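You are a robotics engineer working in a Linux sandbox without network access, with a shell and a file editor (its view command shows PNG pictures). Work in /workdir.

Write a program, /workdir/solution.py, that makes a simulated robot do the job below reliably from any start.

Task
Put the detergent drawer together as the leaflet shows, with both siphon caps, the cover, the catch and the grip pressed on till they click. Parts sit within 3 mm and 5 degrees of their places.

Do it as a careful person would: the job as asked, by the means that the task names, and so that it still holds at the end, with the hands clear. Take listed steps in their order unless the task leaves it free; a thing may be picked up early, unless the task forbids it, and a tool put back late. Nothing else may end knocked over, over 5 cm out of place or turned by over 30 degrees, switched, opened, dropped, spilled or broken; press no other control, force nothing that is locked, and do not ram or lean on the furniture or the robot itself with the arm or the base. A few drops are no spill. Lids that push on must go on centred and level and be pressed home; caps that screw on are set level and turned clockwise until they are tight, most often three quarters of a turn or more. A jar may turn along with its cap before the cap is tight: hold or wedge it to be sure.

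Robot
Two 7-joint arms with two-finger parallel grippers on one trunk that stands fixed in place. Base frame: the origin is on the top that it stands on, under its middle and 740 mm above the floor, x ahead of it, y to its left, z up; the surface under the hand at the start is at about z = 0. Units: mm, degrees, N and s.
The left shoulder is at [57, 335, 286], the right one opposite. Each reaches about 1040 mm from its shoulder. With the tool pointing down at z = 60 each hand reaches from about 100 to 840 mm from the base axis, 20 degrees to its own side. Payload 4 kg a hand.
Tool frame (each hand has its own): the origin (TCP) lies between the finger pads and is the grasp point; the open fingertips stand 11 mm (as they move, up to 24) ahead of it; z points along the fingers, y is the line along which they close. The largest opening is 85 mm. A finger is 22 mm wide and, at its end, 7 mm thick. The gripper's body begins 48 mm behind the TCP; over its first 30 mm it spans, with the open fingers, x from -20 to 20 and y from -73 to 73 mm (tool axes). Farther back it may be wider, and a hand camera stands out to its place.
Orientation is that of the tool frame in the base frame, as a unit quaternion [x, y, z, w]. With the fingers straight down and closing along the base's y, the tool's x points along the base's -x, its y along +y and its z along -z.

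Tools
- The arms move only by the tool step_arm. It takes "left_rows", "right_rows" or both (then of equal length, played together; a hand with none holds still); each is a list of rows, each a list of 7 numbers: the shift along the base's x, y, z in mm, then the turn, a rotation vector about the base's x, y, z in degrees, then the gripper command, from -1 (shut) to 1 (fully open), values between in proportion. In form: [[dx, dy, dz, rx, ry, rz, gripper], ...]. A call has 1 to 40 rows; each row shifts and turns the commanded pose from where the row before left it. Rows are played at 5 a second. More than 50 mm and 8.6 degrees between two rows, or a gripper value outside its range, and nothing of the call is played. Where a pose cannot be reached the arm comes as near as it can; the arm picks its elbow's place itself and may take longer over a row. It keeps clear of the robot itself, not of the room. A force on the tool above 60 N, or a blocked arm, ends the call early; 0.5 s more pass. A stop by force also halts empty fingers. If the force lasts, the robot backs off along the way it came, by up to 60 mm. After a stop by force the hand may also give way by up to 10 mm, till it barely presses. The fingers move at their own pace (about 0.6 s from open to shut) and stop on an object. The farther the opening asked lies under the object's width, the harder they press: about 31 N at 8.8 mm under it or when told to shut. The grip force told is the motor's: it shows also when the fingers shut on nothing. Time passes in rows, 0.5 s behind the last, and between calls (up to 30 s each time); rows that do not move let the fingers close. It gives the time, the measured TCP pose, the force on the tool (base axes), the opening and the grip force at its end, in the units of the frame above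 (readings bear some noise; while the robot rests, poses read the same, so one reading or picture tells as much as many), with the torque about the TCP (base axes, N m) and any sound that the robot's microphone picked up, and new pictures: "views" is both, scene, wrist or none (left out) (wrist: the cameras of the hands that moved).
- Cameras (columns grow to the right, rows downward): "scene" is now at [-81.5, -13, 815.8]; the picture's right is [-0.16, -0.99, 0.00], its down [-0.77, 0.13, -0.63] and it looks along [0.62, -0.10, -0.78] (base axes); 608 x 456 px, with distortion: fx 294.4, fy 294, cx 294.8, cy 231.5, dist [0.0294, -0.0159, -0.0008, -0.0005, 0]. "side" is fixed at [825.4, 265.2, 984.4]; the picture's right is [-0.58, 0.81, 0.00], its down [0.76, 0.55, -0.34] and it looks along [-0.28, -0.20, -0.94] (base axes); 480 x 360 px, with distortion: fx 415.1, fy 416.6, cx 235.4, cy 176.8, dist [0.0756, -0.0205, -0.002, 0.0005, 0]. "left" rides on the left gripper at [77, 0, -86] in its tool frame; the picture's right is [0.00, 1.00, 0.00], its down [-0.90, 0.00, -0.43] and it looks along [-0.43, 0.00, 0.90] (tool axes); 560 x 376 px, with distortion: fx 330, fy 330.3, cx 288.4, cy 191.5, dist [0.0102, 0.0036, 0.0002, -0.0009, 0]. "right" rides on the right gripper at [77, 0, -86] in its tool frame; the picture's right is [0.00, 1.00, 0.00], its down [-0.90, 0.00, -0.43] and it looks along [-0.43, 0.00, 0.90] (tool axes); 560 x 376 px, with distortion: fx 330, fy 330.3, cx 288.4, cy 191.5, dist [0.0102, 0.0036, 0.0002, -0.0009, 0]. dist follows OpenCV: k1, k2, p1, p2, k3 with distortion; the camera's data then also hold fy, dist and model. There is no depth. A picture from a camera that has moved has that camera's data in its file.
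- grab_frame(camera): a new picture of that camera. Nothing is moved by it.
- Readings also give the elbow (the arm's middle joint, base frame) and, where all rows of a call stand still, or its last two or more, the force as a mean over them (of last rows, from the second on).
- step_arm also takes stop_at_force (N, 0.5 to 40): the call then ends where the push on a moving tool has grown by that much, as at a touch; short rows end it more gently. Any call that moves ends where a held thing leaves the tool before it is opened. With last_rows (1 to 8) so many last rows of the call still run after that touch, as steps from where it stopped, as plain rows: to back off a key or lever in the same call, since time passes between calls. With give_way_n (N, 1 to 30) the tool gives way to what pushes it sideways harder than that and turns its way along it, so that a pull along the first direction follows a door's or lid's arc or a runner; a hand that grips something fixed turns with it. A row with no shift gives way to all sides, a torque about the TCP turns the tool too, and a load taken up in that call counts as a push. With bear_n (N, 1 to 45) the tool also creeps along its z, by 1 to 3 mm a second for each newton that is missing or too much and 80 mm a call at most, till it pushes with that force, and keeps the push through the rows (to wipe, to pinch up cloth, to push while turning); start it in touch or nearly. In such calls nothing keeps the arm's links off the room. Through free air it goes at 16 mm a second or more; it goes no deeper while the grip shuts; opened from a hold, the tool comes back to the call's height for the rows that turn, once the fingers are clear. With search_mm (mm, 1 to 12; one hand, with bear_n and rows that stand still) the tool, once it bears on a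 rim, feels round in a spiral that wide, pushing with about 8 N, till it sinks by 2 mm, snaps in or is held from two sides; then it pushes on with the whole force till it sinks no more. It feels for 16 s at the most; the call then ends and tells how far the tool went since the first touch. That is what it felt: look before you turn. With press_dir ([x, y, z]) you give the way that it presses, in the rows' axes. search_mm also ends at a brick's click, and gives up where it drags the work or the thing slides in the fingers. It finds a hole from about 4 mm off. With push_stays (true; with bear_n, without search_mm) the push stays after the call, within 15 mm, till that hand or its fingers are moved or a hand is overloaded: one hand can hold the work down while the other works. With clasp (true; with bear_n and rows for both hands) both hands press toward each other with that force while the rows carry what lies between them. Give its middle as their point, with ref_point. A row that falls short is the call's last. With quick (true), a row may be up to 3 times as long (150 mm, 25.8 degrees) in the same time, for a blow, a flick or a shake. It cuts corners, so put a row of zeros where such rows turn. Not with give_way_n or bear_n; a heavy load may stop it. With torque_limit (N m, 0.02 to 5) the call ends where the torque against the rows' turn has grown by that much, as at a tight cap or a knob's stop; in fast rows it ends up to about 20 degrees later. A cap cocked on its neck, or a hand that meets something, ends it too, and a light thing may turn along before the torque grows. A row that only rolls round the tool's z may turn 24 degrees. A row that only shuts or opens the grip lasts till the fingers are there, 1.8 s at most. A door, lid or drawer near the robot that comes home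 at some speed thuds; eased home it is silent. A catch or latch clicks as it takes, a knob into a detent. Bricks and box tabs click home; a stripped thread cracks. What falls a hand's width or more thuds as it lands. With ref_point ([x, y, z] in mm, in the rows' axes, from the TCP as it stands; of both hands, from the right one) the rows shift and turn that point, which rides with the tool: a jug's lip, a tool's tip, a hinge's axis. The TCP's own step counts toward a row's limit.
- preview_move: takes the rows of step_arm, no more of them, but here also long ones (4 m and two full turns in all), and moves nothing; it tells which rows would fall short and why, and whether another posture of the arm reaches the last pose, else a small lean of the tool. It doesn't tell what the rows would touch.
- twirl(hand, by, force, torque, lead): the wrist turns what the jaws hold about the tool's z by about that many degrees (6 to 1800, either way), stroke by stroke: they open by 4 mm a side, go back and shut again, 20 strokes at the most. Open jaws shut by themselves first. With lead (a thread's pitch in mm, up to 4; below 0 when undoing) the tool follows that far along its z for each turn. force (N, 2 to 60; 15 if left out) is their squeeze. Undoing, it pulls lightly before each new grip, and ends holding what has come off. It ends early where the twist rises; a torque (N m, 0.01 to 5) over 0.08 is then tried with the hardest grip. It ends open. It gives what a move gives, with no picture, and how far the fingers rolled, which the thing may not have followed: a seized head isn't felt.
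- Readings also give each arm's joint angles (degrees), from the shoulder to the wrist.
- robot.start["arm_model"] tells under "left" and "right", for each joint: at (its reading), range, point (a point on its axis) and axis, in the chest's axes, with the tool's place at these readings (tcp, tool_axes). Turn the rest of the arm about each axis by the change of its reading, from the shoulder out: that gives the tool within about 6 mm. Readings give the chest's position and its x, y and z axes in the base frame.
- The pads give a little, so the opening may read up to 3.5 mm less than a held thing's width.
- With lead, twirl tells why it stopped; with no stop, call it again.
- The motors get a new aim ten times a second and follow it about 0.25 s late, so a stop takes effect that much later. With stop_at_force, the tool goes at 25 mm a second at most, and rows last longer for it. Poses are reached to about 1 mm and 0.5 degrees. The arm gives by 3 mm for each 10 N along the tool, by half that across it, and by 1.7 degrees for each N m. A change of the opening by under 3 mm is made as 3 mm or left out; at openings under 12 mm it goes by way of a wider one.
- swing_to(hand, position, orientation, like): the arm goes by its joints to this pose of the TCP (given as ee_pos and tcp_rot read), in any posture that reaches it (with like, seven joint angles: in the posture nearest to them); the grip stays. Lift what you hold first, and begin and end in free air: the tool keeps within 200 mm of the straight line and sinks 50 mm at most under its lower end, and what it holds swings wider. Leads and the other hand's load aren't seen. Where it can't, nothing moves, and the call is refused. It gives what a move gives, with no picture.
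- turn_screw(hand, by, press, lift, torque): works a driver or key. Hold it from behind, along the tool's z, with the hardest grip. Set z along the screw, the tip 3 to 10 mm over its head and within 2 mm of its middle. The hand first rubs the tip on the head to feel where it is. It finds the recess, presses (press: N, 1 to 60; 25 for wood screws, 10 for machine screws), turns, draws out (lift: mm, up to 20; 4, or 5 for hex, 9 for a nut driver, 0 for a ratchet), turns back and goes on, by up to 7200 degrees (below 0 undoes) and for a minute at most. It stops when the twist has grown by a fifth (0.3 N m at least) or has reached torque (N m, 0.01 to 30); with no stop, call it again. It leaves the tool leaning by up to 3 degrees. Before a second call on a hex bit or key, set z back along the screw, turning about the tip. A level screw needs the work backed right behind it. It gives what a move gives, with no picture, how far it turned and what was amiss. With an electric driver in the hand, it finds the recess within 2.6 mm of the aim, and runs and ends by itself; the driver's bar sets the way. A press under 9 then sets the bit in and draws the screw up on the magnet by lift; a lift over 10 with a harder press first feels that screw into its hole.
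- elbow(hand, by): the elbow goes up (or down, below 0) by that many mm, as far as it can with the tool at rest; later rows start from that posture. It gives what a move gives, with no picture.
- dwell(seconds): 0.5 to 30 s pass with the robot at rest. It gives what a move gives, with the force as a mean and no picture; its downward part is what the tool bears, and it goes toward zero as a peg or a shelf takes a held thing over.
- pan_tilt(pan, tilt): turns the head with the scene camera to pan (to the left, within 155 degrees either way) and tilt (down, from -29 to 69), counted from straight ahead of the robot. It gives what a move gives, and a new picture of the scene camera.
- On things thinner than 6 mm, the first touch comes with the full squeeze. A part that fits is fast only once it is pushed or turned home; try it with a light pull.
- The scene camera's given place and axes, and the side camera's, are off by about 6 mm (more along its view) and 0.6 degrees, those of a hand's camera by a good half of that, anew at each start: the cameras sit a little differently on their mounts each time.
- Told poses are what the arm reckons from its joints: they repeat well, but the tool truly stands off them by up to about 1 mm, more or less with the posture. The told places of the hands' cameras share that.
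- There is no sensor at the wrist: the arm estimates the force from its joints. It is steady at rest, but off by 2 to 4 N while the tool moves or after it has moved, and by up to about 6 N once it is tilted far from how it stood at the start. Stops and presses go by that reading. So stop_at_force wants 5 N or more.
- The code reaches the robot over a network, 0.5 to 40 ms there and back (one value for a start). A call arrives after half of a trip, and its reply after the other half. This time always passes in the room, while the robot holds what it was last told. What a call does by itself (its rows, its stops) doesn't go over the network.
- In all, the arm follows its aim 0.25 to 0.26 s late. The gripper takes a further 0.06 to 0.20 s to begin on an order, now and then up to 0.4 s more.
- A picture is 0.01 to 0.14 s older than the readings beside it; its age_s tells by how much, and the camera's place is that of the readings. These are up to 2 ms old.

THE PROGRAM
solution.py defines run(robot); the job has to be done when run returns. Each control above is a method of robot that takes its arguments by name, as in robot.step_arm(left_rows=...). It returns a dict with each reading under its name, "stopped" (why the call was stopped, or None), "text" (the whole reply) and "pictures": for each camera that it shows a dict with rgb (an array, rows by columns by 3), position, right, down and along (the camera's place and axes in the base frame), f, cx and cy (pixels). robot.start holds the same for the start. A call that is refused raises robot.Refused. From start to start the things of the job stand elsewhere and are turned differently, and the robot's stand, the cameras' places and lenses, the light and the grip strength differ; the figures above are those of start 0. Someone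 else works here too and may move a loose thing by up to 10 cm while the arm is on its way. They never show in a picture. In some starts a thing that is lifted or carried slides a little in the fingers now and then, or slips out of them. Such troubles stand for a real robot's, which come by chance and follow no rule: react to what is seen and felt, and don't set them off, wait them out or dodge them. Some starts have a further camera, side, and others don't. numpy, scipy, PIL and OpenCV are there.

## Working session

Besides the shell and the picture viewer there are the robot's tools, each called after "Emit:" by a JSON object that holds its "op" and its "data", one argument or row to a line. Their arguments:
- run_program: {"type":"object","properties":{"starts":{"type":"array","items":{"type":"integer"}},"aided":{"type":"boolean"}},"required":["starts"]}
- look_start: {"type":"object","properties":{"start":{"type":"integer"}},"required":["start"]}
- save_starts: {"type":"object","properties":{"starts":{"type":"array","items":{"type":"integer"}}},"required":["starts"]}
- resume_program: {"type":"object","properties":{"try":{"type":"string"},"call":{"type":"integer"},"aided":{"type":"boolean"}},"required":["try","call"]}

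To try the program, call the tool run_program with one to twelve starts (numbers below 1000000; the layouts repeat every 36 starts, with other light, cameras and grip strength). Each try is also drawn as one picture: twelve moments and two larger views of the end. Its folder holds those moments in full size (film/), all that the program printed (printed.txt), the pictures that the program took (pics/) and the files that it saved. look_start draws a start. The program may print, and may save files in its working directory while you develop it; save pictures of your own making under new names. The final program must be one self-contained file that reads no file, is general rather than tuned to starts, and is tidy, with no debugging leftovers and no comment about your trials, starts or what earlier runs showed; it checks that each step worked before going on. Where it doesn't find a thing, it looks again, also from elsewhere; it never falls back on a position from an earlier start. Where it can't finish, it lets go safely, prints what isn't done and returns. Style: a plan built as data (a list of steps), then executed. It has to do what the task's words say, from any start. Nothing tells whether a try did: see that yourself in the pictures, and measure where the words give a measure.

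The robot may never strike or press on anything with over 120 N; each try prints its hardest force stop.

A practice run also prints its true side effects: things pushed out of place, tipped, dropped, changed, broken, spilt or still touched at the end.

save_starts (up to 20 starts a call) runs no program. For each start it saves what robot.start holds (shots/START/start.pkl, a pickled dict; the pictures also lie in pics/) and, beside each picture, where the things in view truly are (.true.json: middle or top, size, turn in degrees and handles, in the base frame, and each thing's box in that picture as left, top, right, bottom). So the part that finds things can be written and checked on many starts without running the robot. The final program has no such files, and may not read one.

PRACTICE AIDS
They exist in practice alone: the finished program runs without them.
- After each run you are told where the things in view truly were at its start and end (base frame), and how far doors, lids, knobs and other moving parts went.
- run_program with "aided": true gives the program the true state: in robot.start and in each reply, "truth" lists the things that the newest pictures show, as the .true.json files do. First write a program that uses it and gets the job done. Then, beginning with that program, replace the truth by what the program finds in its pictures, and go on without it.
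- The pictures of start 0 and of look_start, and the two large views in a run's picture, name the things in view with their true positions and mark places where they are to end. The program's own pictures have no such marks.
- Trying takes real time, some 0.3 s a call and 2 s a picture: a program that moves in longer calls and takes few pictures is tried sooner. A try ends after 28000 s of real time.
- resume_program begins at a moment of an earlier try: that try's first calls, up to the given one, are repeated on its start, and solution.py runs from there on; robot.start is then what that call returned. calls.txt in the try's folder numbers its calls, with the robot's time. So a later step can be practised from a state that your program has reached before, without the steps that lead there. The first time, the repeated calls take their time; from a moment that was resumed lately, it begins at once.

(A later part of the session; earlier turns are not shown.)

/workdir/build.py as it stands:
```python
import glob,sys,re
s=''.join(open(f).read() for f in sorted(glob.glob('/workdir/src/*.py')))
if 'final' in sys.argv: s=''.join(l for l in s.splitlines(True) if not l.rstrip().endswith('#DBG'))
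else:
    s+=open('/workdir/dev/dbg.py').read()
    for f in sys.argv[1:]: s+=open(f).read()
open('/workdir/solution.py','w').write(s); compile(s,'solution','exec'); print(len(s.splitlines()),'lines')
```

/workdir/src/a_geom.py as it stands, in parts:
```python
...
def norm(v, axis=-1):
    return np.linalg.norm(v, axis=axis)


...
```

```bash
cd /workdir && cp -r src bak/src_13; for s in 56 81 57; do echo == $s; grep "slid\|TROUBLE\|MOVE\|DROP\|FORCED\|TRUE powder\|TRUE liq" runs/034_start$s/log.txt | grep -v "for a test\|slid \[" | cut -c1-130 | head -36; done
```

```text
== 56
[24 70s] MOVE powder comb left 15 15 28 42 False True [620.17 200.02   2.94]
[40 107s] DROP powder comb [812.45  87.37  70.16]
[45 114s] FORCED slide [832.56  55.98   1.88]
[50 127s] slide [-160.    0.    0.] [ 0.07 -0.82 -4.45] [-0.3  0.9  0.9]
[54 137s] MOVE powder comb left 22 23 28 42 False False [544.1  266.83   2.  ]
[80 178s] MOVE powder comb left 30 60 28 42 False True [620.17 200.02   2.94]
[124 249s] MOVE liquid flap left 8 8 28 42 False True [516.91 150.17   2.49]
[141 293s] DROP liquid flap [ 787.33 -238.46   70.44]
[169 344s]    TRUE liquid flap [865.0, -222.0, 10.0] 74 -5.0
[169 344s] FORCED slide [ 866.09 -222.49   11.33]
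[182 398s]    TRUE liquid flap [865.0, -222.0, 10.0] 74 -5.0
[182 398s] MOVE liquid flap right 18 2 59.22 73.22 True False [608.69  48.12   2.  ]
[205 461s] MOVE liquid flap right 45 45 28 42 False True [516.91 150.17   2.49]
[221 491s] TROUBLE the liquid flap has left the fingers
[228 499s] MOVE liquid flap right 1 1 66.35 80.35 True False [616.7   48.34   2.  ]
[255 554s] MOVE liquid flap right 0 0 28 42 False False [600.2   52.76   2.  ]
[276 583s] MOVE liquid flap right 45 45 28 42 False True [516.91 150.17   2.49]
[312 634s] TROUBLE the liquid flap could not be lined up
[312 634s] MOVE liquid flap right 45 45 27.9 41.9 True False [510.38 270.84   2.  ]
[328 659s] MOVE liquid flap right 52 38 28 42 False True [518.09 149.35   4.8 ]
== 81
[24 84s] MOVE powder comb left 0 0 28 42 False True [299.21 558.98   3.45]
[43 126s] DROP powder comb [636.59 506.76  69.16]
[53 140s] FORCED slide [705.03 434.43   1.94]
[57 153s] slide [ 10.35 -38.64   0.  ] [ 0.77  0.27 -0.54] [0.3 0.1 0.9]
[62 161s] MOVE powder comb left 0 0 28 42 False False [446.71 511.13   2.  ]
[88 212s] MOVE powder comb left 52 37 28 42 False True [299.21 558.98   3.45]
[118 257s] MOVE liquid flap left 0 0 28 42 False True [183.28 559.33   4.63]
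[135 302s] DROP liquid flap [740.04 381.23  71.41]
[159 338s]    TRUE liquid flap [780.0, 319.0, 29.0] 90 -145.0
[159 338s] MOVE liquid flap left 17 17 4.66 18.66 True False [432.71 514.25  29.68]
[203 443s]    TRUE liquid flap [448.0, 545.0, 29.0] 90 -25.0
[203 443s] MOVE liquid flap left 37 52 4 18 False True [183.93 559.9    6.28]
== 57
[24 74s] MOVE powder comb right 8 7 28 42 False True [272.48  90.11   3.52]
[45 117s] DROP powder comb [797.49 -44.56  71.57]
[55 130s] FORCED slide [824.58  -3.24   2.07]
[61 146s] slide [-154.55  -41.41    0.  ] [-0.05 -0.07  6.27] [-1.2 -1.6  1.8]
[73 197s] slide [-154.55  -41.41    0.  ] [ 0.14 -0.08  5.51] [ 0.1 -0.4  2. ]
[75 206s] TROUBLE the powder comb cannot be gripped as it lies
[85 244s] slide [-154.55  -41.41    0.  ] [0.35 0.75 0.39] [-0.2 -2.6  1.9]
[87 253s] TROUBLE the powder comb cannot be gripped as it lies
[93 260s] MOVE powder comb right 0 0 28 42 False False [558.5   21.42   2.  ]
[115 293s] MOVE powder comb left 60 30 28 42 False True [272.48  90.11   3.52]
[130 319s] TROUBLE the powder comb has left the fingers
[137 326s] MOVE powder comb left 1 1 66.48 80.48 True False [517.  75.   2.]
[153 387s] TROUBLE the powder comb has left the fingers
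[156 390s] MOVE powder comb left 60 30 28 42 False True [273.03  90.32   3.64]
[185 441s] MOVE liquid flap right 0 0 28 42 False True [387.35 113.52   3.8 ]
[202 479s] DROP liquid flap [746.18 214.3   71.96]
[207 485s] FORCED slide [776.58 138.41   2.  ]
[212 503s] slide [-154.55   41.41    0.  ] [ 0.73  0.11 -0.87] [0.7 0.  0.9]
[216 513s] MOVE liquid flap left 0 0 28 42 False False [600. 167.   2.]
[240 562s] MOVE liquid flap left 52 38 28 42 False True [387.35 113.52   3.8 ]
```

```bash
cd /workdir && python build.py final && grep -n "note(\|overlay\|record(\|trace(\|tell(\|DBG\|truth\|open(\|pickle\|print(" solution.py; python -m pyflakes solution.py 2>&1 | head; awk 'length>150' solution.py | wc -l; sed -n 1,44p solution.py; grep -n "#" solution.py | grep -v "# ------" | cut -c1-170
```

```text
2010 lines
1931:        print(f"The {thing.name} is in its seat and was pressed with {PRESS_FORCES[-1]} N, but no click was heard.")
2008:            print(f"Stopped, as {failure}.  Not fitted: {', '.join(left) or 'nothing'}.")
python3.13: No module named pyflakes
0
"""Assembles a washing machine's detergent drawer with two arms.

The parts are found by fitting solid models to the cameras' pictures.  Each step of PLAN is carried out by
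choosing a hand and a grasp that reach both the part and its seat (setting the part down in between where
none does), measuring part and seat once more just before they meet, and checking the outcome.
Lengths are in mm, angles in degrees, poses are 4 x 4 matrices in the base frame.
"""
import contextlib
import copy
import functools
import itertools
from dataclasses import dataclass, field

import cv2
import numpy as np
from scipy import ndimage
from scipy.spatial.transform import Rotation


class Failed(Exception):
    """An attempt did not work; the step may be tried again."""


# ---------------------------------------------------------------- poses and solids

def pose(x=0.0, y=0.0, z=0.0, rx=0.0, ry=0.0, rz=0.0):
    """A shift, and a turn given as a rotation vector."""
    T = np.eye(4)
    T[:3, :3] = cv2.Rodrigues(np.radians([rx, ry, rz]))[0]
    T[:3, 3] = x, y, z
    return T


def inverse(T):
    out = np.eye(4)
    out[:3, :3] = T[:3, :3].T
    out[:3, 3] = -T[:3, :3].T @ T[:3, 3]
    return out


def apply(T, points):
    return np.asarray(points, float) @ T[:3, :3].T + T[:3, 3]


189:# Colours as (log red / green, log blue / green), less those of the table top.
779:            if kind is LEAFLET:    # it leans back from the work
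1133:SPREAD = 14        # how much wider than a part the fingers open
1134:APPROACH = 60      # how far before a part the hand stops to look
1135:LIFT = 75          # how high a part is lifted off the table
1388:GOOD = 0.6         # the share of a thing's edges that has to show
1389:FAIR = 0.5         # the same for a part in the hand or in the body
1390:ATTEMPTS = 9       # how often a step is taken up again
1705:        if there and thing.middle[2] < 4:    # so flat a part is taken with the fingertips on the table
1981:# What stands on the table, and in which of its rests; each is looked for among the ones before it.
1986:# The leaflet's steps, in its order.
```

Emit:
{"op": "run_program", "data": {
  "starts": [84,85,86,87,88,89,90,91,92,93,94,95]
}}

```text
start 84: the program ran to its end; ended at 669 s after 344 calls; force stops 0; side effects: none; picture: runs/035_start84/film.png
truly, at the start (base frame, mm): detergent drawer body middle [562.0, 118.0, 26.0], turned 1.0 degrees; liquid flap middle [762.0, -33.0, 38.0], turned 164.0 degrees; powder comb middle [810.0, -47.0, 38.0], turned 164.0 degrees; drawer front panel middle [305.0, 20.0, 40.0], turned 179.0 degrees; siphon cap middle [696.0, -14.0, 9.0], turned 116.0 degrees; siphon cap middle [525.0, -146.0, 9.0], turned 23.0 degrees; softener cover middle [562.0, -46.0, 13.0], turned -174.0 degrees; release catch middle [392.0, -104.0, 10.0], turned 147.0 degrees; drawer grip middle [308.0, -142.0, 8.0], turned 122.0 degrees; detergent drawer leaflet middle [632.0, -322.0, 133.0], turned -172.0 degrees
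truly, at the end (base frame, mm): detergent drawer body middle [565.0, 122.0, 26.0], turned 1.0 degrees; liquid flap middle [606.0, 92.0, 37.0], turned -179.0 degrees; powder comb middle [491.0, 90.0, 37.0], turned -179.0 degrees; drawer front panel middle [692.0, 124.0, 41.0], turned 1.0 degrees; siphon cap middle [473.0, 152.0, 24.0], turned -31.0 degrees; siphon cap middle [529.0, 153.0, 24.0], turned -164.0 degrees; softener cover middle [501.0, 153.0, 58.0], turned -179.0 degrees; release catch middle [621.0, 154.0, 50.0], turned -167.0 degrees; drawer grip middle [696.0, 124.0, 79.0], turned -179.0 degrees

start 85: the program ran to its end; ended at 664 s after 328 calls; force stops 0; side effects: none; picture: runs/035_start85/film.png
truly, at the start (base frame, mm): detergent drawer body middle [430.0, 133.0, 26.0], turned -18.0 degrees; liquid flap middle [696.0, -53.0, 38.0], turned 154.0 degrees; powder comb middle [741.0, -75.0, 38.0], turned 154.0 degrees; drawer front panel middle [399.0, 3.0, 40.0], turned 91.0 degrees; siphon cap middle [722.0, 60.0, 9.0], turned -112.0 degrees; siphon cap middle [701.0, -162.0, 9.0], turned 61.0 degrees; softener cover middle [556.0, -117.0, 13.0], turned -13.0 degrees; release catch middle [546.0, -6.0, 10.0], turned 74.0 degrees; drawer grip middle [219.0, -126.0, 8.0], turned -100.0 degrees; detergent drawer leaflet middle [539.0, -318.0, 133.0], turned -176.0 degrees; slotted drying stand middle [719.0, -64.0, 9.0], turned 154.0 degrees
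truly, at the end (base frame, mm): detergent drawer body middle [432.0, 137.0, 26.0], turned -15.0 degrees; liquid flap middle [464.0, 97.0, 37.0], turned 165.0 degrees; powder comb middle [352.0, 128.0, 37.0], turned 165.0 degrees; drawer front panel middle [555.0, 104.0, 41.0], turned -15.0 degrees; siphon cap middle [352.0, 192.0, 24.0], turned -15.0 degrees; siphon cap middle [406.0, 178.0, 24.0], turned -31.0 degrees; softener cover middle [379.0, 185.0, 58.0], turned -15.0 degrees; release catch middle [494.0, 153.0, 50.0], turned 78.0 degrees; drawer grip middle [560.0, 103.0, 79.0], turned 165.0 degrees

start 86: the program ran to its end; ended at 729 s after 374 calls; force stops 0; side effects: none; picture: runs/035_start86/film.png
truly, at the start (base frame, mm): detergent drawer body middle [491.0, 163.0, 26.0], turned -102.0 degrees; liquid flap middle [703.0, 35.0, 38.0], turned -163.0 degrees; powder comb middle [751.0, 49.0, 38.0], turned -163.0 degrees; drawer front panel middle [251.0, 104.0, 40.0], turned -51.0 degrees; siphon cap middle [538.0, -22.0, 9.0], turned -126.0 degrees; siphon cap middle [791.0, -52.0, 9.0], turned 16.0 degrees; softener cover middle [625.0, -139.0, 13.0], turned 30.0 degrees; release catch middle [405.0, -160.0, 10.0], turned -65.0 degrees; drawer grip middle [464.0, -106.0, 8.0], turned -89.0 degrees; detergent drawer leaflet middle [483.0, -340.0, 133.0], turned 173.0 degrees; slotted drying stand middle [727.0, 42.0, 9.0], turned -163.0 degrees
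truly, at the end (base frame, mm): detergent drawer body middle [497.0, 163.0, 26.0], turned -101.0 degrees; liquid flap middle [458.0, 129.0, 37.0], turned -101.0 degrees; powder comb middle [480.0, 242.0, 37.0], turned -101.0 degrees; drawer front panel middle [474.0, 38.0, 41.0], turned -101.0 degrees; siphon cap middle [545.0, 248.0, 24.0], turned 81.0 degrees; siphon cap middle [534.0, 193.0, 24.0], turned -82.0 degrees; softener cover middle [540.0, 220.0, 58.0], turned 79.0 degrees; release catch middle [518.0, 103.0, 50.0], turned -91.0 degrees; drawer grip middle [473.0, 34.0, 79.0], turned -101.0 degrees

start 87: the program ran to its end; ended at 609 s after 322 calls; force stops 0; side effects: none; picture: runs/035_start87/film.png
truly, at the start (base frame, mm): detergent drawer body middle [344.0, 114.0, 26.0], turned 17.0 degrees; liquid flap middle [639.0, -16.0, 38.0], turned 171.0 degrees; powder comb middle [688.0, -24.0, 38.0], turned 171.0 degrees; drawer front panel middle [156.0, -72.0, 40.0], turned 171.0 degrees; siphon cap middle [271.0, -88.0, 9.0], turned -128.0 degrees; siphon cap middle [616.0, -100.0, 9.0], turned -4.0 degrees; softener cover middle [506.0, -90.0, 13.0], turned 147.0 degrees; release catch middle [223.0, -28.0, 10.0], turned -76.0 degrees; drawer grip middle [149.0, 120.0, 8.0], turned 107.0 degrees; detergent drawer leaflet middle [445.0, -324.0, 133.0], turned -174.0 degrees; slotted drying stand middle [664.0, -20.0, 9.0], turned 171.0 degrees
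truly, at the end (base frame, mm): detergent drawer body middle [342.0, 111.0, 26.0], turned 17.0 degrees; liquid flap middle [390.0, 93.0, 37.0], turned -163.0 degrees; powder comb middle [280.0, 60.0, 37.0], turned -163.0 degrees; drawer front panel middle [464.0, 149.0, 41.0], turned 17.0 degrees; siphon cap middle [245.0, 114.0, 24.0], turned -13.0 degrees; siphon cap middle [298.0, 131.0, 24.0], turned -73.0 degrees; softener cover middle [271.0, 123.0, 58.0], turned -163.0 degrees; release catch middle [386.0, 158.0, 50.0], turned -75.0 degrees; drawer grip middle [468.0, 150.0, 79.0], turned 17.0 degrees

start 88: the program ran to its end; ended at 686 s after 340 calls; force stops 0; side effects: none; picture: runs/035_start88/film.png
truly, at the start (base frame, mm): detergent drawer body middle [224.0, 409.0, 26.0], turned 115.0 degrees; liquid flap middle [425.0, 503.0, 38.0], turned -145.0 degrees; powder comb middle [467.0, 532.0, 38.0], turned -145.0 degrees; drawer front panel middle [189.0, 117.0, 40.0], turned -49.0 degrees; siphon cap middle [329.0, 143.0, 9.0], turned 168.0 degrees; siphon cap middle [622.0, 318.0, 9.0], turned -84.0 degrees; softener cover middle [480.0, 268.0, 13.0], turned 4.0 degrees; release catch middle [396.0, 87.0, 10.0], turned 151.0 degrees; drawer grip middle [264.0, -28.0, 8.0], turned -98.0 degrees; slotted drying stand middle [446.0, 518.0, 9.0], turned -145.0 degrees; detergent drawer leaflet middle [578.0, 21.0, 133.0], turned -132.0 degrees; medium bamboo cane middle [612.0, 541.0, 17.0], turned -135.0 degrees; thick bamboo cane middle [643.0, 572.0, 19.0], turned -135.0 degrees; thin bamboo cane middle [674.0, 603.0, 16.0], turned -135.0 degrees; cane rest middle [689.0, 619.0, 7.0], turned -135.0 degrees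; thin bamboo cane middle [705.0, 634.0, 16.0], turned -135.0 degrees
truly, at the end (base frame, mm): detergent drawer body middle [226.0, 414.0, 26.0], turned 115.0 degrees; liquid flap middle [237.0, 464.0, 37.0], turned -65.0 degrees; powder comb middle [286.0, 359.0, 37.0], turned 115.0 degrees; drawer front panel middle [172.0, 529.0, 41.0], turned 115.0 degrees; siphon cap middle [236.0, 317.0, 24.0], turned 15.0 degrees; siphon cap middle [213.0, 367.0, 24.0], turned -80.0 degrees; softener cover middle [224.0, 342.0, 58.0], turned 115.0 degrees; release catch middle [174.0, 451.0, 50.0], turned 162.0 degrees; drawer grip middle [170.0, 533.0, 79.0], turned -65.0 degrees

start 89: the program ran to its end; ended at 708 s after 360 calls; force stops 0; side effects: none; picture: runs/035_start89/film.png
truly, at the start (base frame, mm): detergent drawer body middle [207.0, 417.0, 26.0], turned -51.0 degrees; liquid flap middle [399.0, 421.0, 38.0], turned -123.0 degrees; powder comb middle [426.0, 463.0, 38.0], turned -123.0 degrees; drawer front panel middle [130.0, 205.0, 40.0], turned -44.0 degrees; siphon cap middle [343.0, 115.0, 9.0], turned 154.0 degrees; siphon cap middle [263.0, 235.0, 9.0], turned 86.0 degrees; softener cover middle [373.0, 280.0, 13.0], turned 91.0 degrees; release catch middle [60.0, 48.0, 10.0], turned -43.0 degrees; drawer grip middle [261.0, 111.0, 8.0], turned 133.0 degrees; detergent drawer leaflet middle [560.0, 85.0, 133.0], turned -143.0 degrees; slotted drying stand middle [413.0, 442.0, 9.0], turned -123.0 degrees; medium bamboo cane middle [541.0, 541.0, 17.0], turned -135.0 degrees; thick bamboo cane middle [572.0, 572.0, 19.0], turned -135.0 degrees; thin bamboo cane middle [603.0, 603.0, 16.0], turned -135.0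 degrees; cane rest middle [618.0, 619.0, 7.0], turned -135.0 degrees; thin bamboo cane middle [634.0, 635.0, 16.0], turned -135.0 degrees
truly, at the end (base frame, mm): detergent drawer body middle [208.0, 418.0, 26.0], turned -51.0 degrees; liquid flap middle [210.0, 366.0, 37.0], turned 129.0 degrees; powder comb middle [136.0, 455.0, 37.0], turned -51.0 degrees; drawer front panel middle [288.0, 319.0, 41.0], turned -51.0 degrees; siphon cap middle [209.0, 466.0, 24.0], turned -155.0 degrees; siphon cap middle [174.0, 509.0, 24.0], turned 9.0 degrees; softener cover middle [192.0, 488.0, 58.0], turned 129.0 degrees; release catch middle [268.0, 395.0, 50.0], turned -170.0 degrees; drawer grip middle [291.0, 316.0, 79.0], turned 129.0 degrees

start 90: the program ran to its end; ended at 682 s after 354 calls; force stops 0; side effects: none; picture: runs/035_start90/film.png
truly, at the start (base frame, mm): detergent drawer body middle [470.0, 131.0, 26.0], turned -168.0 degrees; liquid flap middle [696.0, 98.0, 38.0], turned -146.0 degrees; powder comb middle [738.0, 126.0, 38.0], turned -146.0 degrees; drawer front panel middle [284.0, 2.0, 40.0], turned -2.0 degrees; siphon cap middle [461.0, -100.0, 9.0], turned -47.0 degrees; siphon cap middle [490.0, 7.0, 9.0], turned 89.0 degrees; softener cover middle [594.0, -58.0, 13.0], turned -156.0 degrees; release catch middle [401.0, -97.0, 10.0], turned 152.0 degrees; drawer grip middle [448.0, -40.0, 8.0], turned -93.0 degrees; detergent drawer leaflet middle [490.0, -266.0, 133.0], turned 175.0 degrees; slotted drying stand middle [717.0, 112.0, 9.0], turned -146.0 degrees
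truly, at the end (base frame, mm): detergent drawer body middle [473.0, 133.0, 26.0], turned -169.0 degrees; liquid flap middle [427.0, 156.0, 37.0], turned -169.0 degrees; powder comb middle [540.0, 178.0, 37.0], turned -169.0 degrees; drawer front panel middle [348.0, 110.0, 41.0], turned -169.0 degrees; siphon cap middle [570.0, 119.0, 24.0], turned -4.0 degrees; siphon cap middle [515.0, 109.0, 24.0], turned -92.0 degrees; softener cover middle [542.0, 114.0, 58.0], turned -169.0 degrees; release catch middle [424.0, 92.0, 50.0], turned 57.0 degrees; drawer grip middle [345.0, 109.0, 79.0], turned 11.0 degrees

start 91: the program ran to its end; ended at 698 s after 378 calls; force stops 0; side effects: none; picture: runs/035_start91/film.png
truly, at the start (base frame, mm): detergent drawer body middle [568.0, 120.0, 26.0], turned -79.0 degrees; liquid flap middle [784.0, 55.0, 38.0], turned 165.0 degrees; powder comb middle [833.0, 42.0, 38.0], turned 165.0 degrees; drawer front panel middle [387.0, 90.0, 40.0], turned 17.0 degrees; siphon cap middle [743.0, -142.0, 9.0], turned -111.0 degrees; siphon cap middle [388.0, -109.0, 9.0], turned 113.0 degrees; softener cover middle [477.0, -121.0, 13.0], turned 96.0 degrees; release catch middle [585.0, -62.0, 10.0], turned 87.0 degrees; drawer grip middle [279.0, -92.0, 8.0], turned -129.0 degrees; detergent drawer leaflet middle [628.0, -337.0, 133.0], turned -177.0 degrees
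truly, at the end (base frame, mm): detergent drawer body middle [572.0, 116.0, 26.0], turned -79.0 degrees; liquid flap middle [549.0, 69.0, 37.0], turned -79.0 degrees; powder comb middle [527.0, 182.0, 37.0], turned -79.0 degrees; drawer front panel middle [597.0, -10.0, 41.0], turned -79.0 degrees; siphon cap middle [596.0, 157.0, 24.0], turned 157.0 degrees; siphon cap middle [585.0, 212.0, 24.0], turned 176.0 degrees; softener cover middle [591.0, 185.0, 58.0], turned 101.0 degrees; release catch middle [614.0, 67.0, 50.0], turned 98.0 degrees; drawer grip middle [598.0, -14.0, 79.0], turned -79.0 degrees

start 92: the program ran to its end; ended at 655 s after 334 calls; force stops 0; side effects: none; picture: runs/035_start92/film.png
truly, at the start (base frame, mm): detergent drawer body middle [568.0, 139.0, 26.0], turned -153.0 degrees; liquid flap middle [677.0, -56.0, 38.0], turned 171.0 degrees; powder comb middle [727.0, -64.0, 38.0], turned 171.0 degrees; drawer front panel middle [287.0, 128.0, 40.0], turned -75.0 degrees; siphon cap middle [752.0, 173.0, 9.0], turned -16.0 degrees; siphon cap middle [597.0, -66.0, 9.0], turned -5.0 degrees; softener cover middle [467.0, -64.0, 13.0], turned 167.0 degrees; release catch middle [264.0, -46.0, 10.0], turned -155.0 degrees; drawer grip middle [589.0, -133.0, 8.0], turned 69.0 degrees; detergent drawer leaflet middle [462.0, -305.0, 133.0], turned -178.0 degrees; slotted drying stand middle [702.0, -60.0, 9.0], turned 171.0 degrees
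truly, at the end (base frame, mm): detergent drawer body middle [568.0, 149.0, 26.0], turned -157.0 degrees; liquid flap middle [518.0, 161.0, 37.0], turned -157.0 degrees; powder comb middle [624.0, 206.0, 37.0], turned -157.0 degrees; drawer front panel middle [451.0, 99.0, 41.0], turned -157.0 degrees; siphon cap middle [613.0, 134.0, 24.0], turned 123.0 degrees; siphon cap middle [665.0, 155.0, 24.0], turned 45.0 degrees; softener cover middle [639.0, 144.0, 58.0], turned -157.0 degrees; release catch middle [529.0, 98.0, 50.0], turned 135.0 degrees; drawer grip middle [447.0, 97.0, 79.0], turned 23.0 degrees

start 93: the program ran to its end; ended at 627 s after 338 calls; force stops 0; side effects: none; picture: runs/035_start93/film.png
truly, at the start (base frame, mm): detergent drawer body middle [340.0, 136.0, 26.0], turned 12.0 degrees; liquid flap middle [682.0, -135.0, 38.0], turned -165.0 degrees; powder comb middle [730.0, -122.0, 38.0], turned -165.0 degrees; drawer front panel middle [211.0, -112.0, 40.0], turned 108.0 degrees; siphon cap middle [559.0, -154.0, 9.0], turned -176.0 degrees; siphon cap middle [648.0, 100.0, 9.0], turned -64.0 degrees; softener cover middle [555.0, -61.0, 13.0], turned 2.0 degrees; release catch middle [688.0, 15.0, 10.0], turned -99.0 degrees; drawer grip middle [384.0, -98.0, 8.0], turned -42.0 degrees; detergent drawer leaflet middle [431.0, -314.0, 133.0], turned -174.0 degrees; slotted drying stand middle [706.0, -128.0, 9.0], turned -165.0 degrees
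truly, at the end (base frame, mm): detergent drawer body middle [340.0, 140.0, 26.0], turned 12.0 degrees; liquid flap middle [386.0, 118.0, 37.0], turned -168.0 degrees; powder comb middle [273.0, 93.0, 37.0], turned -168.0 degrees; drawer front panel middle [464.0, 167.0, 41.0], turned 12.0 degrees; siphon cap middle [243.0, 151.0, 24.0], turned -78.0 degrees; siphon cap middle [298.0, 163.0, 24.0], turned 26.0 degrees; softener cover middle [270.0, 157.0, 58.0], turned 12.0 degrees; release catch middle [388.0, 182.0, 50.0], turned 18.0 degrees; drawer grip middle [469.0, 168.0, 79.0], turned 12.0 degrees

start 94: the program ran to its end; ended at 828 s after 423 calls; force stops 0; side effects: none; picture: runs/035_start94/film.png
truly, at the start (base frame, mm): detergent drawer body middle [483.0, 151.0, 26.0], turned 118.0 degrees; liquid flap middle [716.0, -58.0, 38.0], turned -160.0 degrees; powder comb middle [763.0, -41.0, 38.0], turned -160.0 degrees; drawer front panel middle [281.0, 145.0, 40.0], turned -179.0 degrees; siphon cap middle [639.0, -33.0, 9.0], turned -52.0 degrees; siphon cap middle [573.0, -60.0, 9.0], turned -96.0 degrees; softener cover middle [470.0, -124.0, 13.0], turned -162.0 degrees; release catch middle [673.0, -194.0, 10.0], turned 22.0 degrees; drawer grip middle [328.0, -98.0, 8.0], turned -11.0 degrees; detergent drawer leaflet middle [516.0, -334.0, 133.0], turned 177.0 degrees; slotted drying stand middle [739.0, -49.0, 9.0], turned -160.0 degrees
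truly, at the end (base frame, mm): detergent drawer body middle [483.0, 159.0, 26.0], turned 118.0 degrees; liquid flap middle [491.0, 211.0, 37.0], turned -62.0 degrees; powder comb middle [545.0, 108.0, 37.0], turned 118.0 degrees; drawer front panel middle [422.0, 271.0, 41.0], turned 118.0 degrees; siphon cap middle [498.0, 63.0, 24.0], turned 87.0 degrees; siphon cap middle [472.0, 113.0, 24.0], turned 106.0 degrees; softener cover middle [485.0, 88.0, 58.0], turned 118.0 degrees; release catch middle [429.0, 194.0, 50.0], turned 139.0 degrees; drawer grip middle [420.0, 275.0, 79.0], turned -62.0 degrees

start 95: the program ran to its end; ended at 661 s after 242 calls; force stops 0; side effects: none; picture: runs/035_start95/film.png
truly, at the start (base frame, mm): detergent drawer body middle [440.0, 63.0, 26.0], turned -86.0 degrees; liquid flap middle [604.0, 76.0, 38.0], turned -162.0 degrees; powder comb middle [651.0, 92.0, 38.0], turned -162.0 degrees; drawer front panel middle [294.0, 169.0, 40.0], turned -38.0 degrees; siphon cap middle [620.0, -49.0, 9.0], turned 5.0 degrees; siphon cap middle [559.0, -64.0, 9.0], turned -136.0 degrees; softener cover middle [387.0, -161.0, 13.0], turned 165.0 degrees; release catch middle [640.0, -114.0, 10.0], turned 121.0 degrees; drawer grip middle [250.0, -137.0, 8.0], turned -140.0 degrees; detergent drawer leaflet middle [462.0, -330.0, 133.0], turned 179.0 degrees; slotted drying stand middle [627.0, 84.0, 9.0], turned -162.0 degrees
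truly, at the end (base frame, mm): detergent drawer body middle [440.0, 63.0, 26.0], turned -86.0 degrees; liquid flap middle [411.0, 20.0, 37.0], turned 94.0 degrees; powder comb middle [404.0, 135.0, 37.0], turned -86.0 degrees; drawer front panel middle [294.0, 169.0, 40.0], turned -38.0 degrees; siphon cap middle [620.0, -49.0, 9.0], turned 5.0 degrees; siphon cap middle [485.0, 172.0, 24.0], turned -62.0 degrees; softener cover middle [387.0, -161.0, 13.0], turned 165.0 degrees; release catch middle [640.0, -114.0, 10.0], turned 121.0 degrees; drawer grip middle [250.0, -137.0, 8.0], turned -140.0 degrees
Stopped, as the first siphon cap cannot be gripped as it lies.  Not fitted: first siphon cap, second siphon cap, softener cover, release catch, front panel, grip.
```

```bash
cd /workdir && cp solution.py bak/solution_035.py && ls runs/035_start95 runs/035_start95/pics | tr '\n' ' ' | cut -c1-1500; echo; sed -n 85,175p runs/035_start95/calls.txt | cut -c1-120 | tr '\n' ';' | sed 's/ s / /g'
```

```text
runs/035_start95: calls.txt film film.png pics printed.txt solution.py  runs/035_start95/pics: 000_left.json 000_left.png 000_right.json 000_right.png 000_scene.json 000_scene.png 000_side.json 000_side.png 008_left.json 008_left.png 011_left.json 011_left.png 015_left.json 015_left.png 018_left.json 018_left.png 022_left.json 022_left.png 026_left.json 026_left.png 030_left.json 030_left.png 035_left.json 035_left.png 045_left.json 045_left.png 051_left.json 051_left.png 055_left.json 055_left.png 065_left.json 065_left.png 073_left.json 073_left.png 079_left.json 079_left.png 088_left.json 088_left.png 093_left.json 093_left.png 096_left.json 096_left.png 103_left.json 103_left.png 110_left.json 110_left.png 116_left.json 116_left.png 125_left.json 125_left.png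 130_left.json 130_left.png 143_left.json 143_left.png 151_left.json 151_left.png 158_left.json 158_left.png 163_left.json 163_left.png 167_left.json 167_left.png 170_left.json 170_left.png 173_left.json 173_left.png 177_left.json 177_left.png 181_left.json 181_left.png 185_left.json 185_left.png 189_left.json 189_left.png 192_left.json 192_left.png 196_left.json 196_left.png 200_left.json 200_left.png 203_left.json 203_left.png 207_left.json 207_left.png 211_left.json 211_left.png 215_left.json 215_left.png 218_left.json 218_left.png 222_left.json 222_left.png 226_left.json 226_left.png 230_left.json 230_left.png 233_left.json 233_left.png 236_left.json 236_left.png 240_left.json 240_left.png 244_left.json 244_left.p

85 176.6 grab_frame;86 180.4 swing_to;87 182.7 swing_to;88 183.8 swing_to;89 184.7 step_arm;90 185.8 dwell;91 185.8 grab_frame;92 200.0 step_arm;93 201.9 swing_to;94 202.8 swing_to;95 203.9 dwell;96 203.9 grab_frame;97 205.0 step_arm;98 206.5 step_arm;99 208.0 step_arm;100 209.2 step_arm;101 210.5 step_arm;102 211.6 step_arm;103 212.6 dwell;104 212.7 grab_frame;105 218.6 swing_to;106 223.7 swing_to;107 224.7 dwell;108 224.7 grab_frame;109 226.1 step_arm;110 227.9 step_arm;111 230.3 step_arm;112 231.3 step_arm;113 233.0 step_arm;114 239.6 step_arm;115 245.5 swing_to;116 251.2 swing_to;117 253.1 swing_to;118 254.2 dwell;119 254.2 grab_frame;120 255.3 step_arm;121 256.8 step_arm;122 258.1 step_arm;123 259.2 step_arm;124 260.8 step_arm;125 261.9 step_arm;126 262.9 dwell;127 262.9 grab_frame;128 265.1 swing_to;129 267.5 swing_to;130 269.3 swing_to;131 271.6 step_arm;132 272.6 dwell;133 272.6 grab_frame;134 275.4 swing_to;135 276.7 swing_to;136 278.1 step_arm;137 279.1 dwell;138 279.1 grab_frame;139 280.7 swing_to;140 281.7 dwell;141 281.7 grab_frame;142 286.2 swing_to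;143 287.2 dwell;144 287.2 grab_frame;145 293.6 swing_to;146 294.6 dwell;147 294.7 grab_frame;148 299.4 swing_to;149 300.4 dwell;150 300.4 grab_frame;151 327.5 swing_to;152 328.5 dwell;153 328.5 grab_frame;154 335.6 swing_to;155 336.6 swing_to;156 337.6 dwell;157 337.6 grab_frame;158 344.5 swing_to;159 345.6 dwell;160 345.6 grab_frame;161 350.8 swing_to;162 351.8 dwell;163 351.8 grab_frame;164 381.9 swing_to;165 382.9 dwell;166 382.9 grab_frame;167 389.5 swing_to;168 390.5 swing_to;169 391.5 dwell;170 391.5 grab_frame;171 398.4 swing_to;172 399.4 dwell;173 399.5 grab_frame;174 404.6 swing_to;175 405.6 dwell;
```

View /workdir/runs/035_start95/film.png

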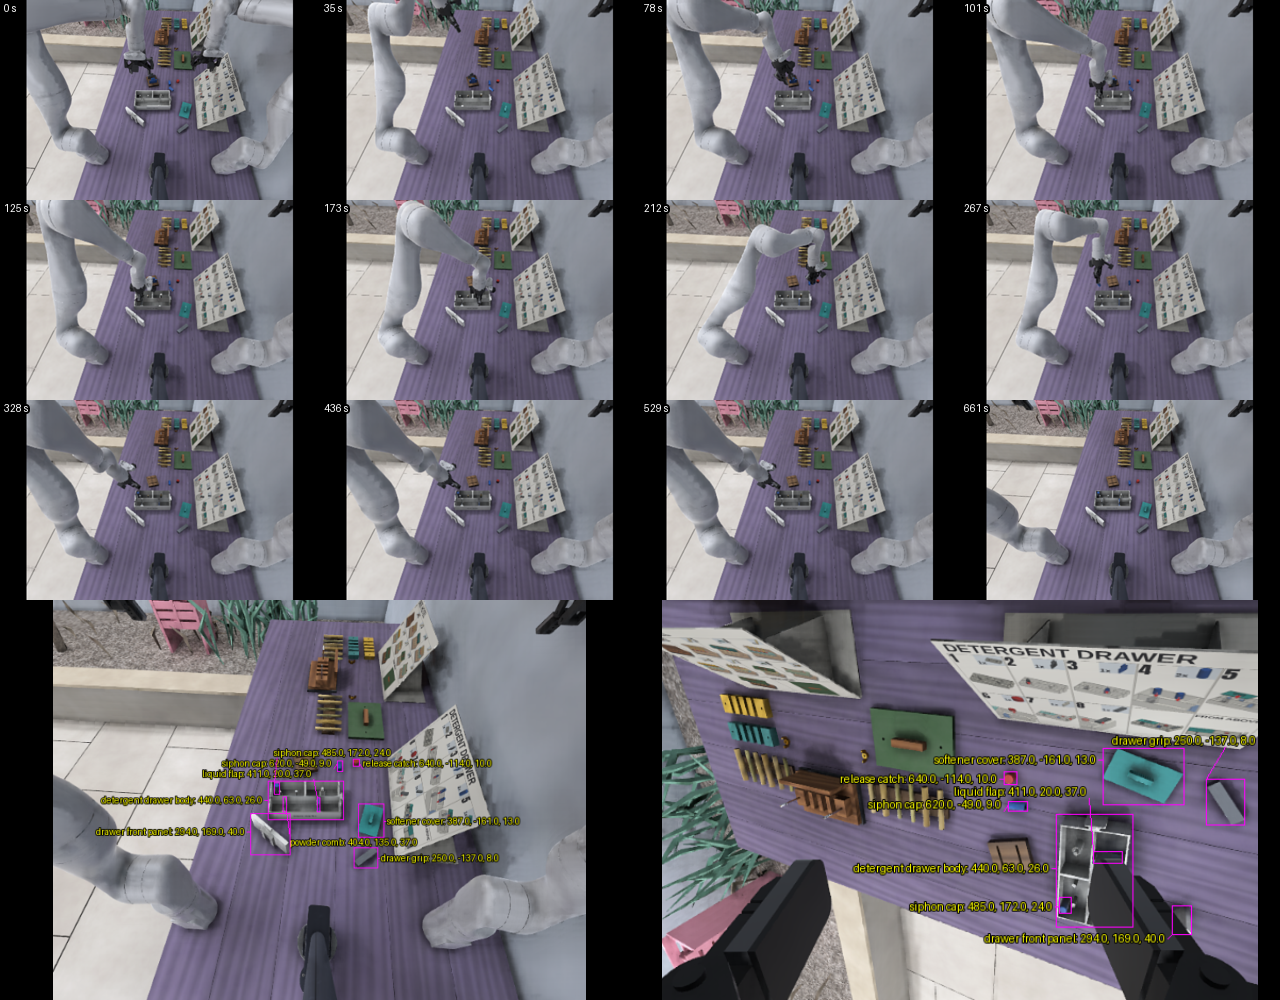

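```bash
cd /workdir && python - <<'EOF'
import cv2,numpy as np
ims=[]
for n in (130,143,151,158,163,167):
    im=cv2.imread(f'runs/035_start95/pics/{n:03d}_left.png'); cv2.putText(im,str(n),(10,30),0,1,(0,0,255),2); ims.append(im)
cv2.imwrite('pics/a.png',np.vstack([np.hstack(ims[:3]),np.hstack(ims[3:])]))
EOF
cat runs/035_start95/pics/143_left.json | head -c 400; cat runs/035_start*/printed.txt
```

```text
{"position": [622.0, 264.0, 173.5], "right": [-0.8688, 0.4951, 0.001], "down": [0.4414, 0.7755, -0.4515], "along": [-0.2243, -0.3919, -0.8922], "f": 330.0, "cx": 288.4, "cy": 191.5, "fy": 330.3, "dist": [0.0102, 0.0036, 0.0002, -0.0009, 0], "model": "radial", "age_s": 0.132}Stopped, as the first siphon cap cannot be gripped as it lies.  Not fitted: first siphon cap, second siphon cap, softener cover, release catch, front panel, grip.
```

View /workdir/pics/a.png

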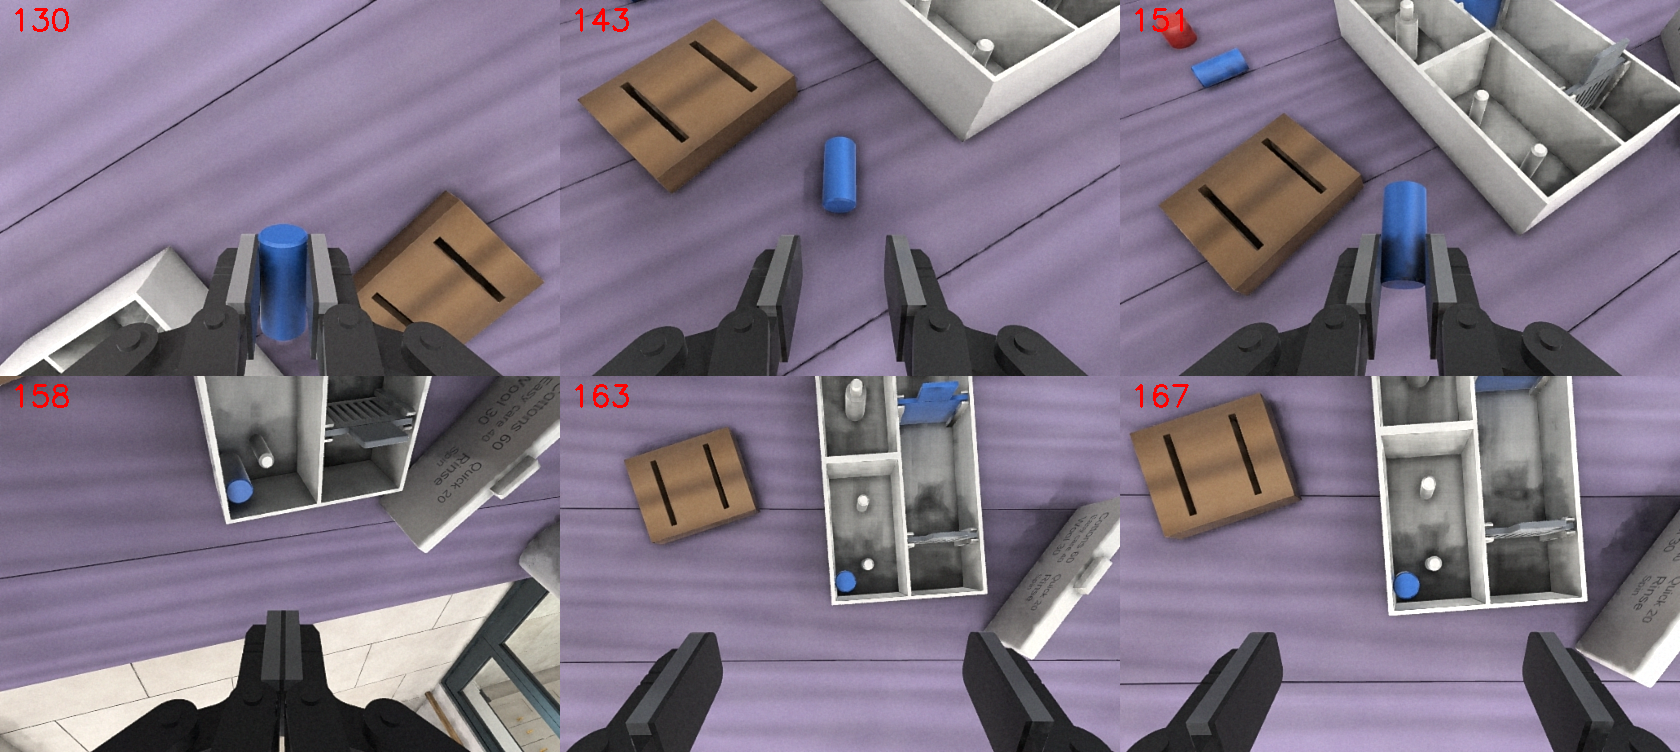

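```bash
cd /workdir && cat > dev/chk.py <<'EOF'
"""stdin: lines 'truly, at the end' pasted; prints worst offsets from the seats in the body's frame"""
import re,sys,numpy as np
S={'liquid flap':[(45,-31.5,37)],'powder comb':[(-70,-31.5,37)],'drawer front panel':[(131.5,0,41)],'siphon cap':[(-88,31.5,24),(-32,31.5,24)],'softener cover':[(-60,31.5,58)],'release catch':[(60,31.5,50)],'drawer grip':[(135.5,0,79)]}
for l in sys.stdin:
    th=[(n.strip(),np.array(eval(p)),float(a)) for n,p,a in re.findall(r'([a-z ]+) middle (\[.*?\]), turned (\S+)',l)]
    if not th: continue
    _,b,y=th[0]; c,s=np.cos(np.radians(y)),np.sin(np.radians(y)); R=np.array([[c,-s,0],[s,c,0],[0,0,1]]); o=b*(1,1,0)-R@(4,0,0); out=[]
    for n,p,a in th[1:]:
        if n in S: out.append((min(np.linalg.norm((p-o)@R-q) for q in S[n]),0 if n in('siphon cap','release catch') else abs((a-y+90)%180-90) if 'panel' not in n else abs((a-y+180)%360-180)))
    print(len(out),np.max(out,0).round(1))
EOF
python dev/chk.py <<'EOF'
detergent drawer body middle [565.0, 122.0, 26.0], turned 1.0 degrees; liquid flap middle [606.0, 92.0, 37.0], turned -179.0 degrees; powder comb middle [491.0, 90.0, 37.0], turned -179.0 degrees; drawer front panel middle [692.0, 124.0, 41.0], turned 1.0 degrees; siphon cap middle [473.0, 152.0, 24.0], turned -31.0 degrees; siphon cap middle [529.0, 153.0, 24.0], turned -164.0 degrees; softener cover middle [501.0, 153.0, 58.0], turned -179.0 degrees; release catch middle [621.0, 154.0, 50.0], turned -167.0 degrees; drawer grip middle [696.0, 124.0, 79.0], turned -179.0 degrees
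detergent drawer body middle [432.0, 137.0, 26.0], turned -15.0 degrees; liquid flap middle [464.0, 97.0, 37.0], turned 165.0 degrees; powder comb middle [352.0, 128.0, 37.0], turned 165.0 degrees; drawer front panel middle [555.0, 104.0, 41.0], turned -15.0 degrees; siphon cap middle [352.0, 192.0, 24.0], turned -15.0 degrees; siphon cap middle [406.0, 178.0, 24.0], turned -31.0 degrees; softener cover middle [379.0, 185.0, 58.0], turned -15.0 degrees; release catch middle [494.0, 153.0, 50.0], turned 78.0 degrees; drawer grip middle [560.0, 103.0, 79.0], turned 165.0 degrees
detergent drawer body middle [497.0, 163.0, 26.0], turned -101.0 degrees; liquid flap middle [458.0, 129.0, 37.0], turned -101.0 degrees; powder comb middle [480.0, 242.0, 37.0], turned -101.0 degrees; drawer front panel middle [474.0, 38.0, 41.0], turned -101.0 degrees; siphon cap middle [545.0, 248.0, 24.0], turned 81.0 degrees; siphon cap middle [534.0, 193.0, 24.0], turned -82.0 degrees; softener cover middle [540.0, 220.0, 58.0], turned 79.0 degrees; release catch middle [518.0, 103.0, 50.0], turned -91.0 degrees; drawer grip middle [473.0, 34.0, 79.0], turned -101.0 degrees
detergent drawer body middle [226.0, 414.0, 26.0], turned 115.0 degrees; liquid flap middle [237.0, 464.0, 37.0], turned -65.0 degrees; powder comb middle [286.0, 359.0, 37.0], turned 115.0 degrees; drawer front panel middle [172.0, 529.0, 41.0], turned 115.0 degrees; siphon cap middle [236.0, 317.0, 24.0], turned 15.0 degrees; siphon cap middle [213.0, 367.0, 24.0], turned -80.0 degrees; softener cover middle [224.0, 342.0, 58.0], turned 115.0 degrees; release catch middle [174.0, 451.0, 50.0], turned 162.0 degrees; drawer grip middle [170.0, 533.0, 79.0], turned -65.0 degrees
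detergent drawer body middle [483.0, 159.0, 26.0], turned 118.0 degrees; liquid flap middle [491.0, 211.0, 37.0], turned -62.0 degrees; powder comb middle [545.0, 108.0, 37.0], turned 118.0 degrees; drawer front panel middle [422.0, 271.0, 41.0], turned 118.0 degrees; siphon cap middle [498.0, 63.0, 24.0], turned 87.0 degrees; siphon cap middle [472.0, 113.0, 24.0], turned 106.0 degrees; softener cover middle [485.0, 88.0, 58.0], turned 118.0 degrees; release catch middle [429.0, 194.0, 50.0], turned 139.0 degrees; drawer grip middle [420.0, 275.0, 79.0], turned -62.0 degrees
EOF
cat dev/drop2.py; cat dev/drop5.py | head -30
```

```text
8 [1. 0.]
8 [2.3 0. ]
8 [1.3 0. ]
8 [1.3 0. ]
8 [1.3 0. ]
_take = Job.take
def _slipping(self, thing, move):
    _take(self, thing, move)
    if 'rng' not in _D:
        _D['rng'] = np.random.default_rng(int(abs(self.rig.robot.start['left_joint angles'][0]) * 10 + abs(self.body.pose[0, 3])))
        names = [s[1] for s in PLAN[1:-1]]
        _D['drop'] = [_D['rng'].choice(names[:2])] + list(_D['rng'].choice(names[2:], 2, replace=False))
    rng, arm = _D['rng'], move.arm
    if thing.name not in _D['drop']: return
    _D['drop'].remove(thing.name)
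    way = self.way(arm, move.leave.up)
    qs = np.vstack([np.linspace(a, b, 6)[1:] for a, b in zip([arm.joints] + way[:-1], way)])
    n = 0
        p = apply(inverse(self.body.pose), arm.chain.forward(q)[0][:3, 3])
        if abs(p[0]) < 160 and abs(p[1]) < 100: break
        n = k
    k = rng.integers(0, n + 1)
    for q in way[:k // 5] + [qs[k]]: self.rig.swing(arm, q)
    note('DROP', thing.name, thing.middle)
    arm.hold = None; thing.astray = True
    self.rig.set_fingers(arm, min(arm.opening + 8, 85))
    self.rig.call('dwell', seconds=1)
    raise Failed(f"the {thing.name} was dropped for a test")
Job.take = _slipping
_take = Job.take
def _slipping(self, thing, move):
    _take(self, thing, move)
    if 'rng' not in _D:
        _D['rng'] = np.random.default_rng(int(abs(self.rig.robot.start['left_joint angles'][0]) * 10 + abs(self.body.pose[0, 3])))
        names = [s[1] for s in PLAN[1:-1]]
        _D['drop'] = ['release catch'] * 3 + ['first siphon cap', 'grip', 'grip']
    rng, arm = _D['rng'], move.arm
    if thing.name not in _D['drop']: return
    _D['drop'].remove(thing.name)
    way = self.way(arm, move.leave.up)
    if not way: return
    qs = np.vstack([np.linspace(a, b, 6)[1:] for a, b in zip([arm.joints] + way[:-1], way)])
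    n = 0
        p = apply(inverse(self.body.pose), arm.chain.forward(q)[0][:3, 3])
        if abs(p[0]) < 160 and abs(p[1]) < 100: break
        n = k
    k = rng.integers(0, n + 1)
    for q in way[:k // 5] + [qs[k]]: self.rig.swing(arm, q)
    note('DROP', thing.name, thing.middle)
    arm.hold = None; thing.astray = True
    self.rig.set_fingers(arm, min(arm.opening + 8, 85))
    self.rig.call('dwell', seconds=1)
    raise Failed(f"the {thing.name} was dropped for a test")
Job.take = _slipping
PLAN[:] = [PLAN[k] for k in (0, 3, 6, 7, 8, 9)]
```

```bash
cd /workdir && for d in runs/0{2,3}*_start*; do [ -f $d/log.txt ] || continue; grep -q "for a test" $d/log.txt && continue; n=$(grep -c "left the fingers" $d/log.txt); [ $n -gt 0 ] && { echo -n "$(basename $d): "; grep "left the fingers" $d/log.txt | sed 's/.*TROUBLE the //; s/ has left.*//' | tr '\n' ','; grep -m1 "TRUE [a-z]" $d/log.txt | sed 's/.*TRUE//' | tr '\n' ' '; cut -c1-70 $d/printed.txt | head -1 | tr '\n' ' '; echo; }; done; ls -d runs/0{2,3}*_start* | wc -l
```

```text
020_start24: first siphon cap,Stopped, as the first siphon cap is nowhere to be seen.  Not fitted: f 
020_start33: powder comb,Stopped, as the powder comb is nowhere to be seen.  Not fitted: powder 
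022_start17: powder comb,release catch, powder comb [428.0, 465.0, 38.0] 7 -123.0 
027_start43: liquid flap, liquid flap [873.0, 163.0, 29.0] 90 -78.0 Stopped, as the liquid flap is nowhere to be seen.  Not fitted: liquid 
027_start45: first siphon cap,front panel,
027_start46: first siphon cap,softener cover, siphon cap [523.0, -121.0, 9.0] 89 163.0 
027_start50: grip,
027_start52: front panel,front panel, drawer front panel [212.0, 40.0, 11.0] 90 151.0 
028_start43: grip,
028_start54: powder comb, powder comb [535.0, 177.0, 37.0] 0 -168.0 
028_start56: liquid flap,front panel,grip,
031_start73: second siphon cap,
031_start74: powder comb, powder comb [747.0, 67.0, 44.0] 14 -166.0 
031_start75: front panel,front panel, drawer front panel [213.0, 239.0, 11.0] 90 -141.0 
031_start77: powder comb, powder comb [797.0, 48.0, 2.0] 90 82.0 Stopped, as the powder comb cannot be gripped as it lies.  Not fitted: 
031_start83: grip,
116
```

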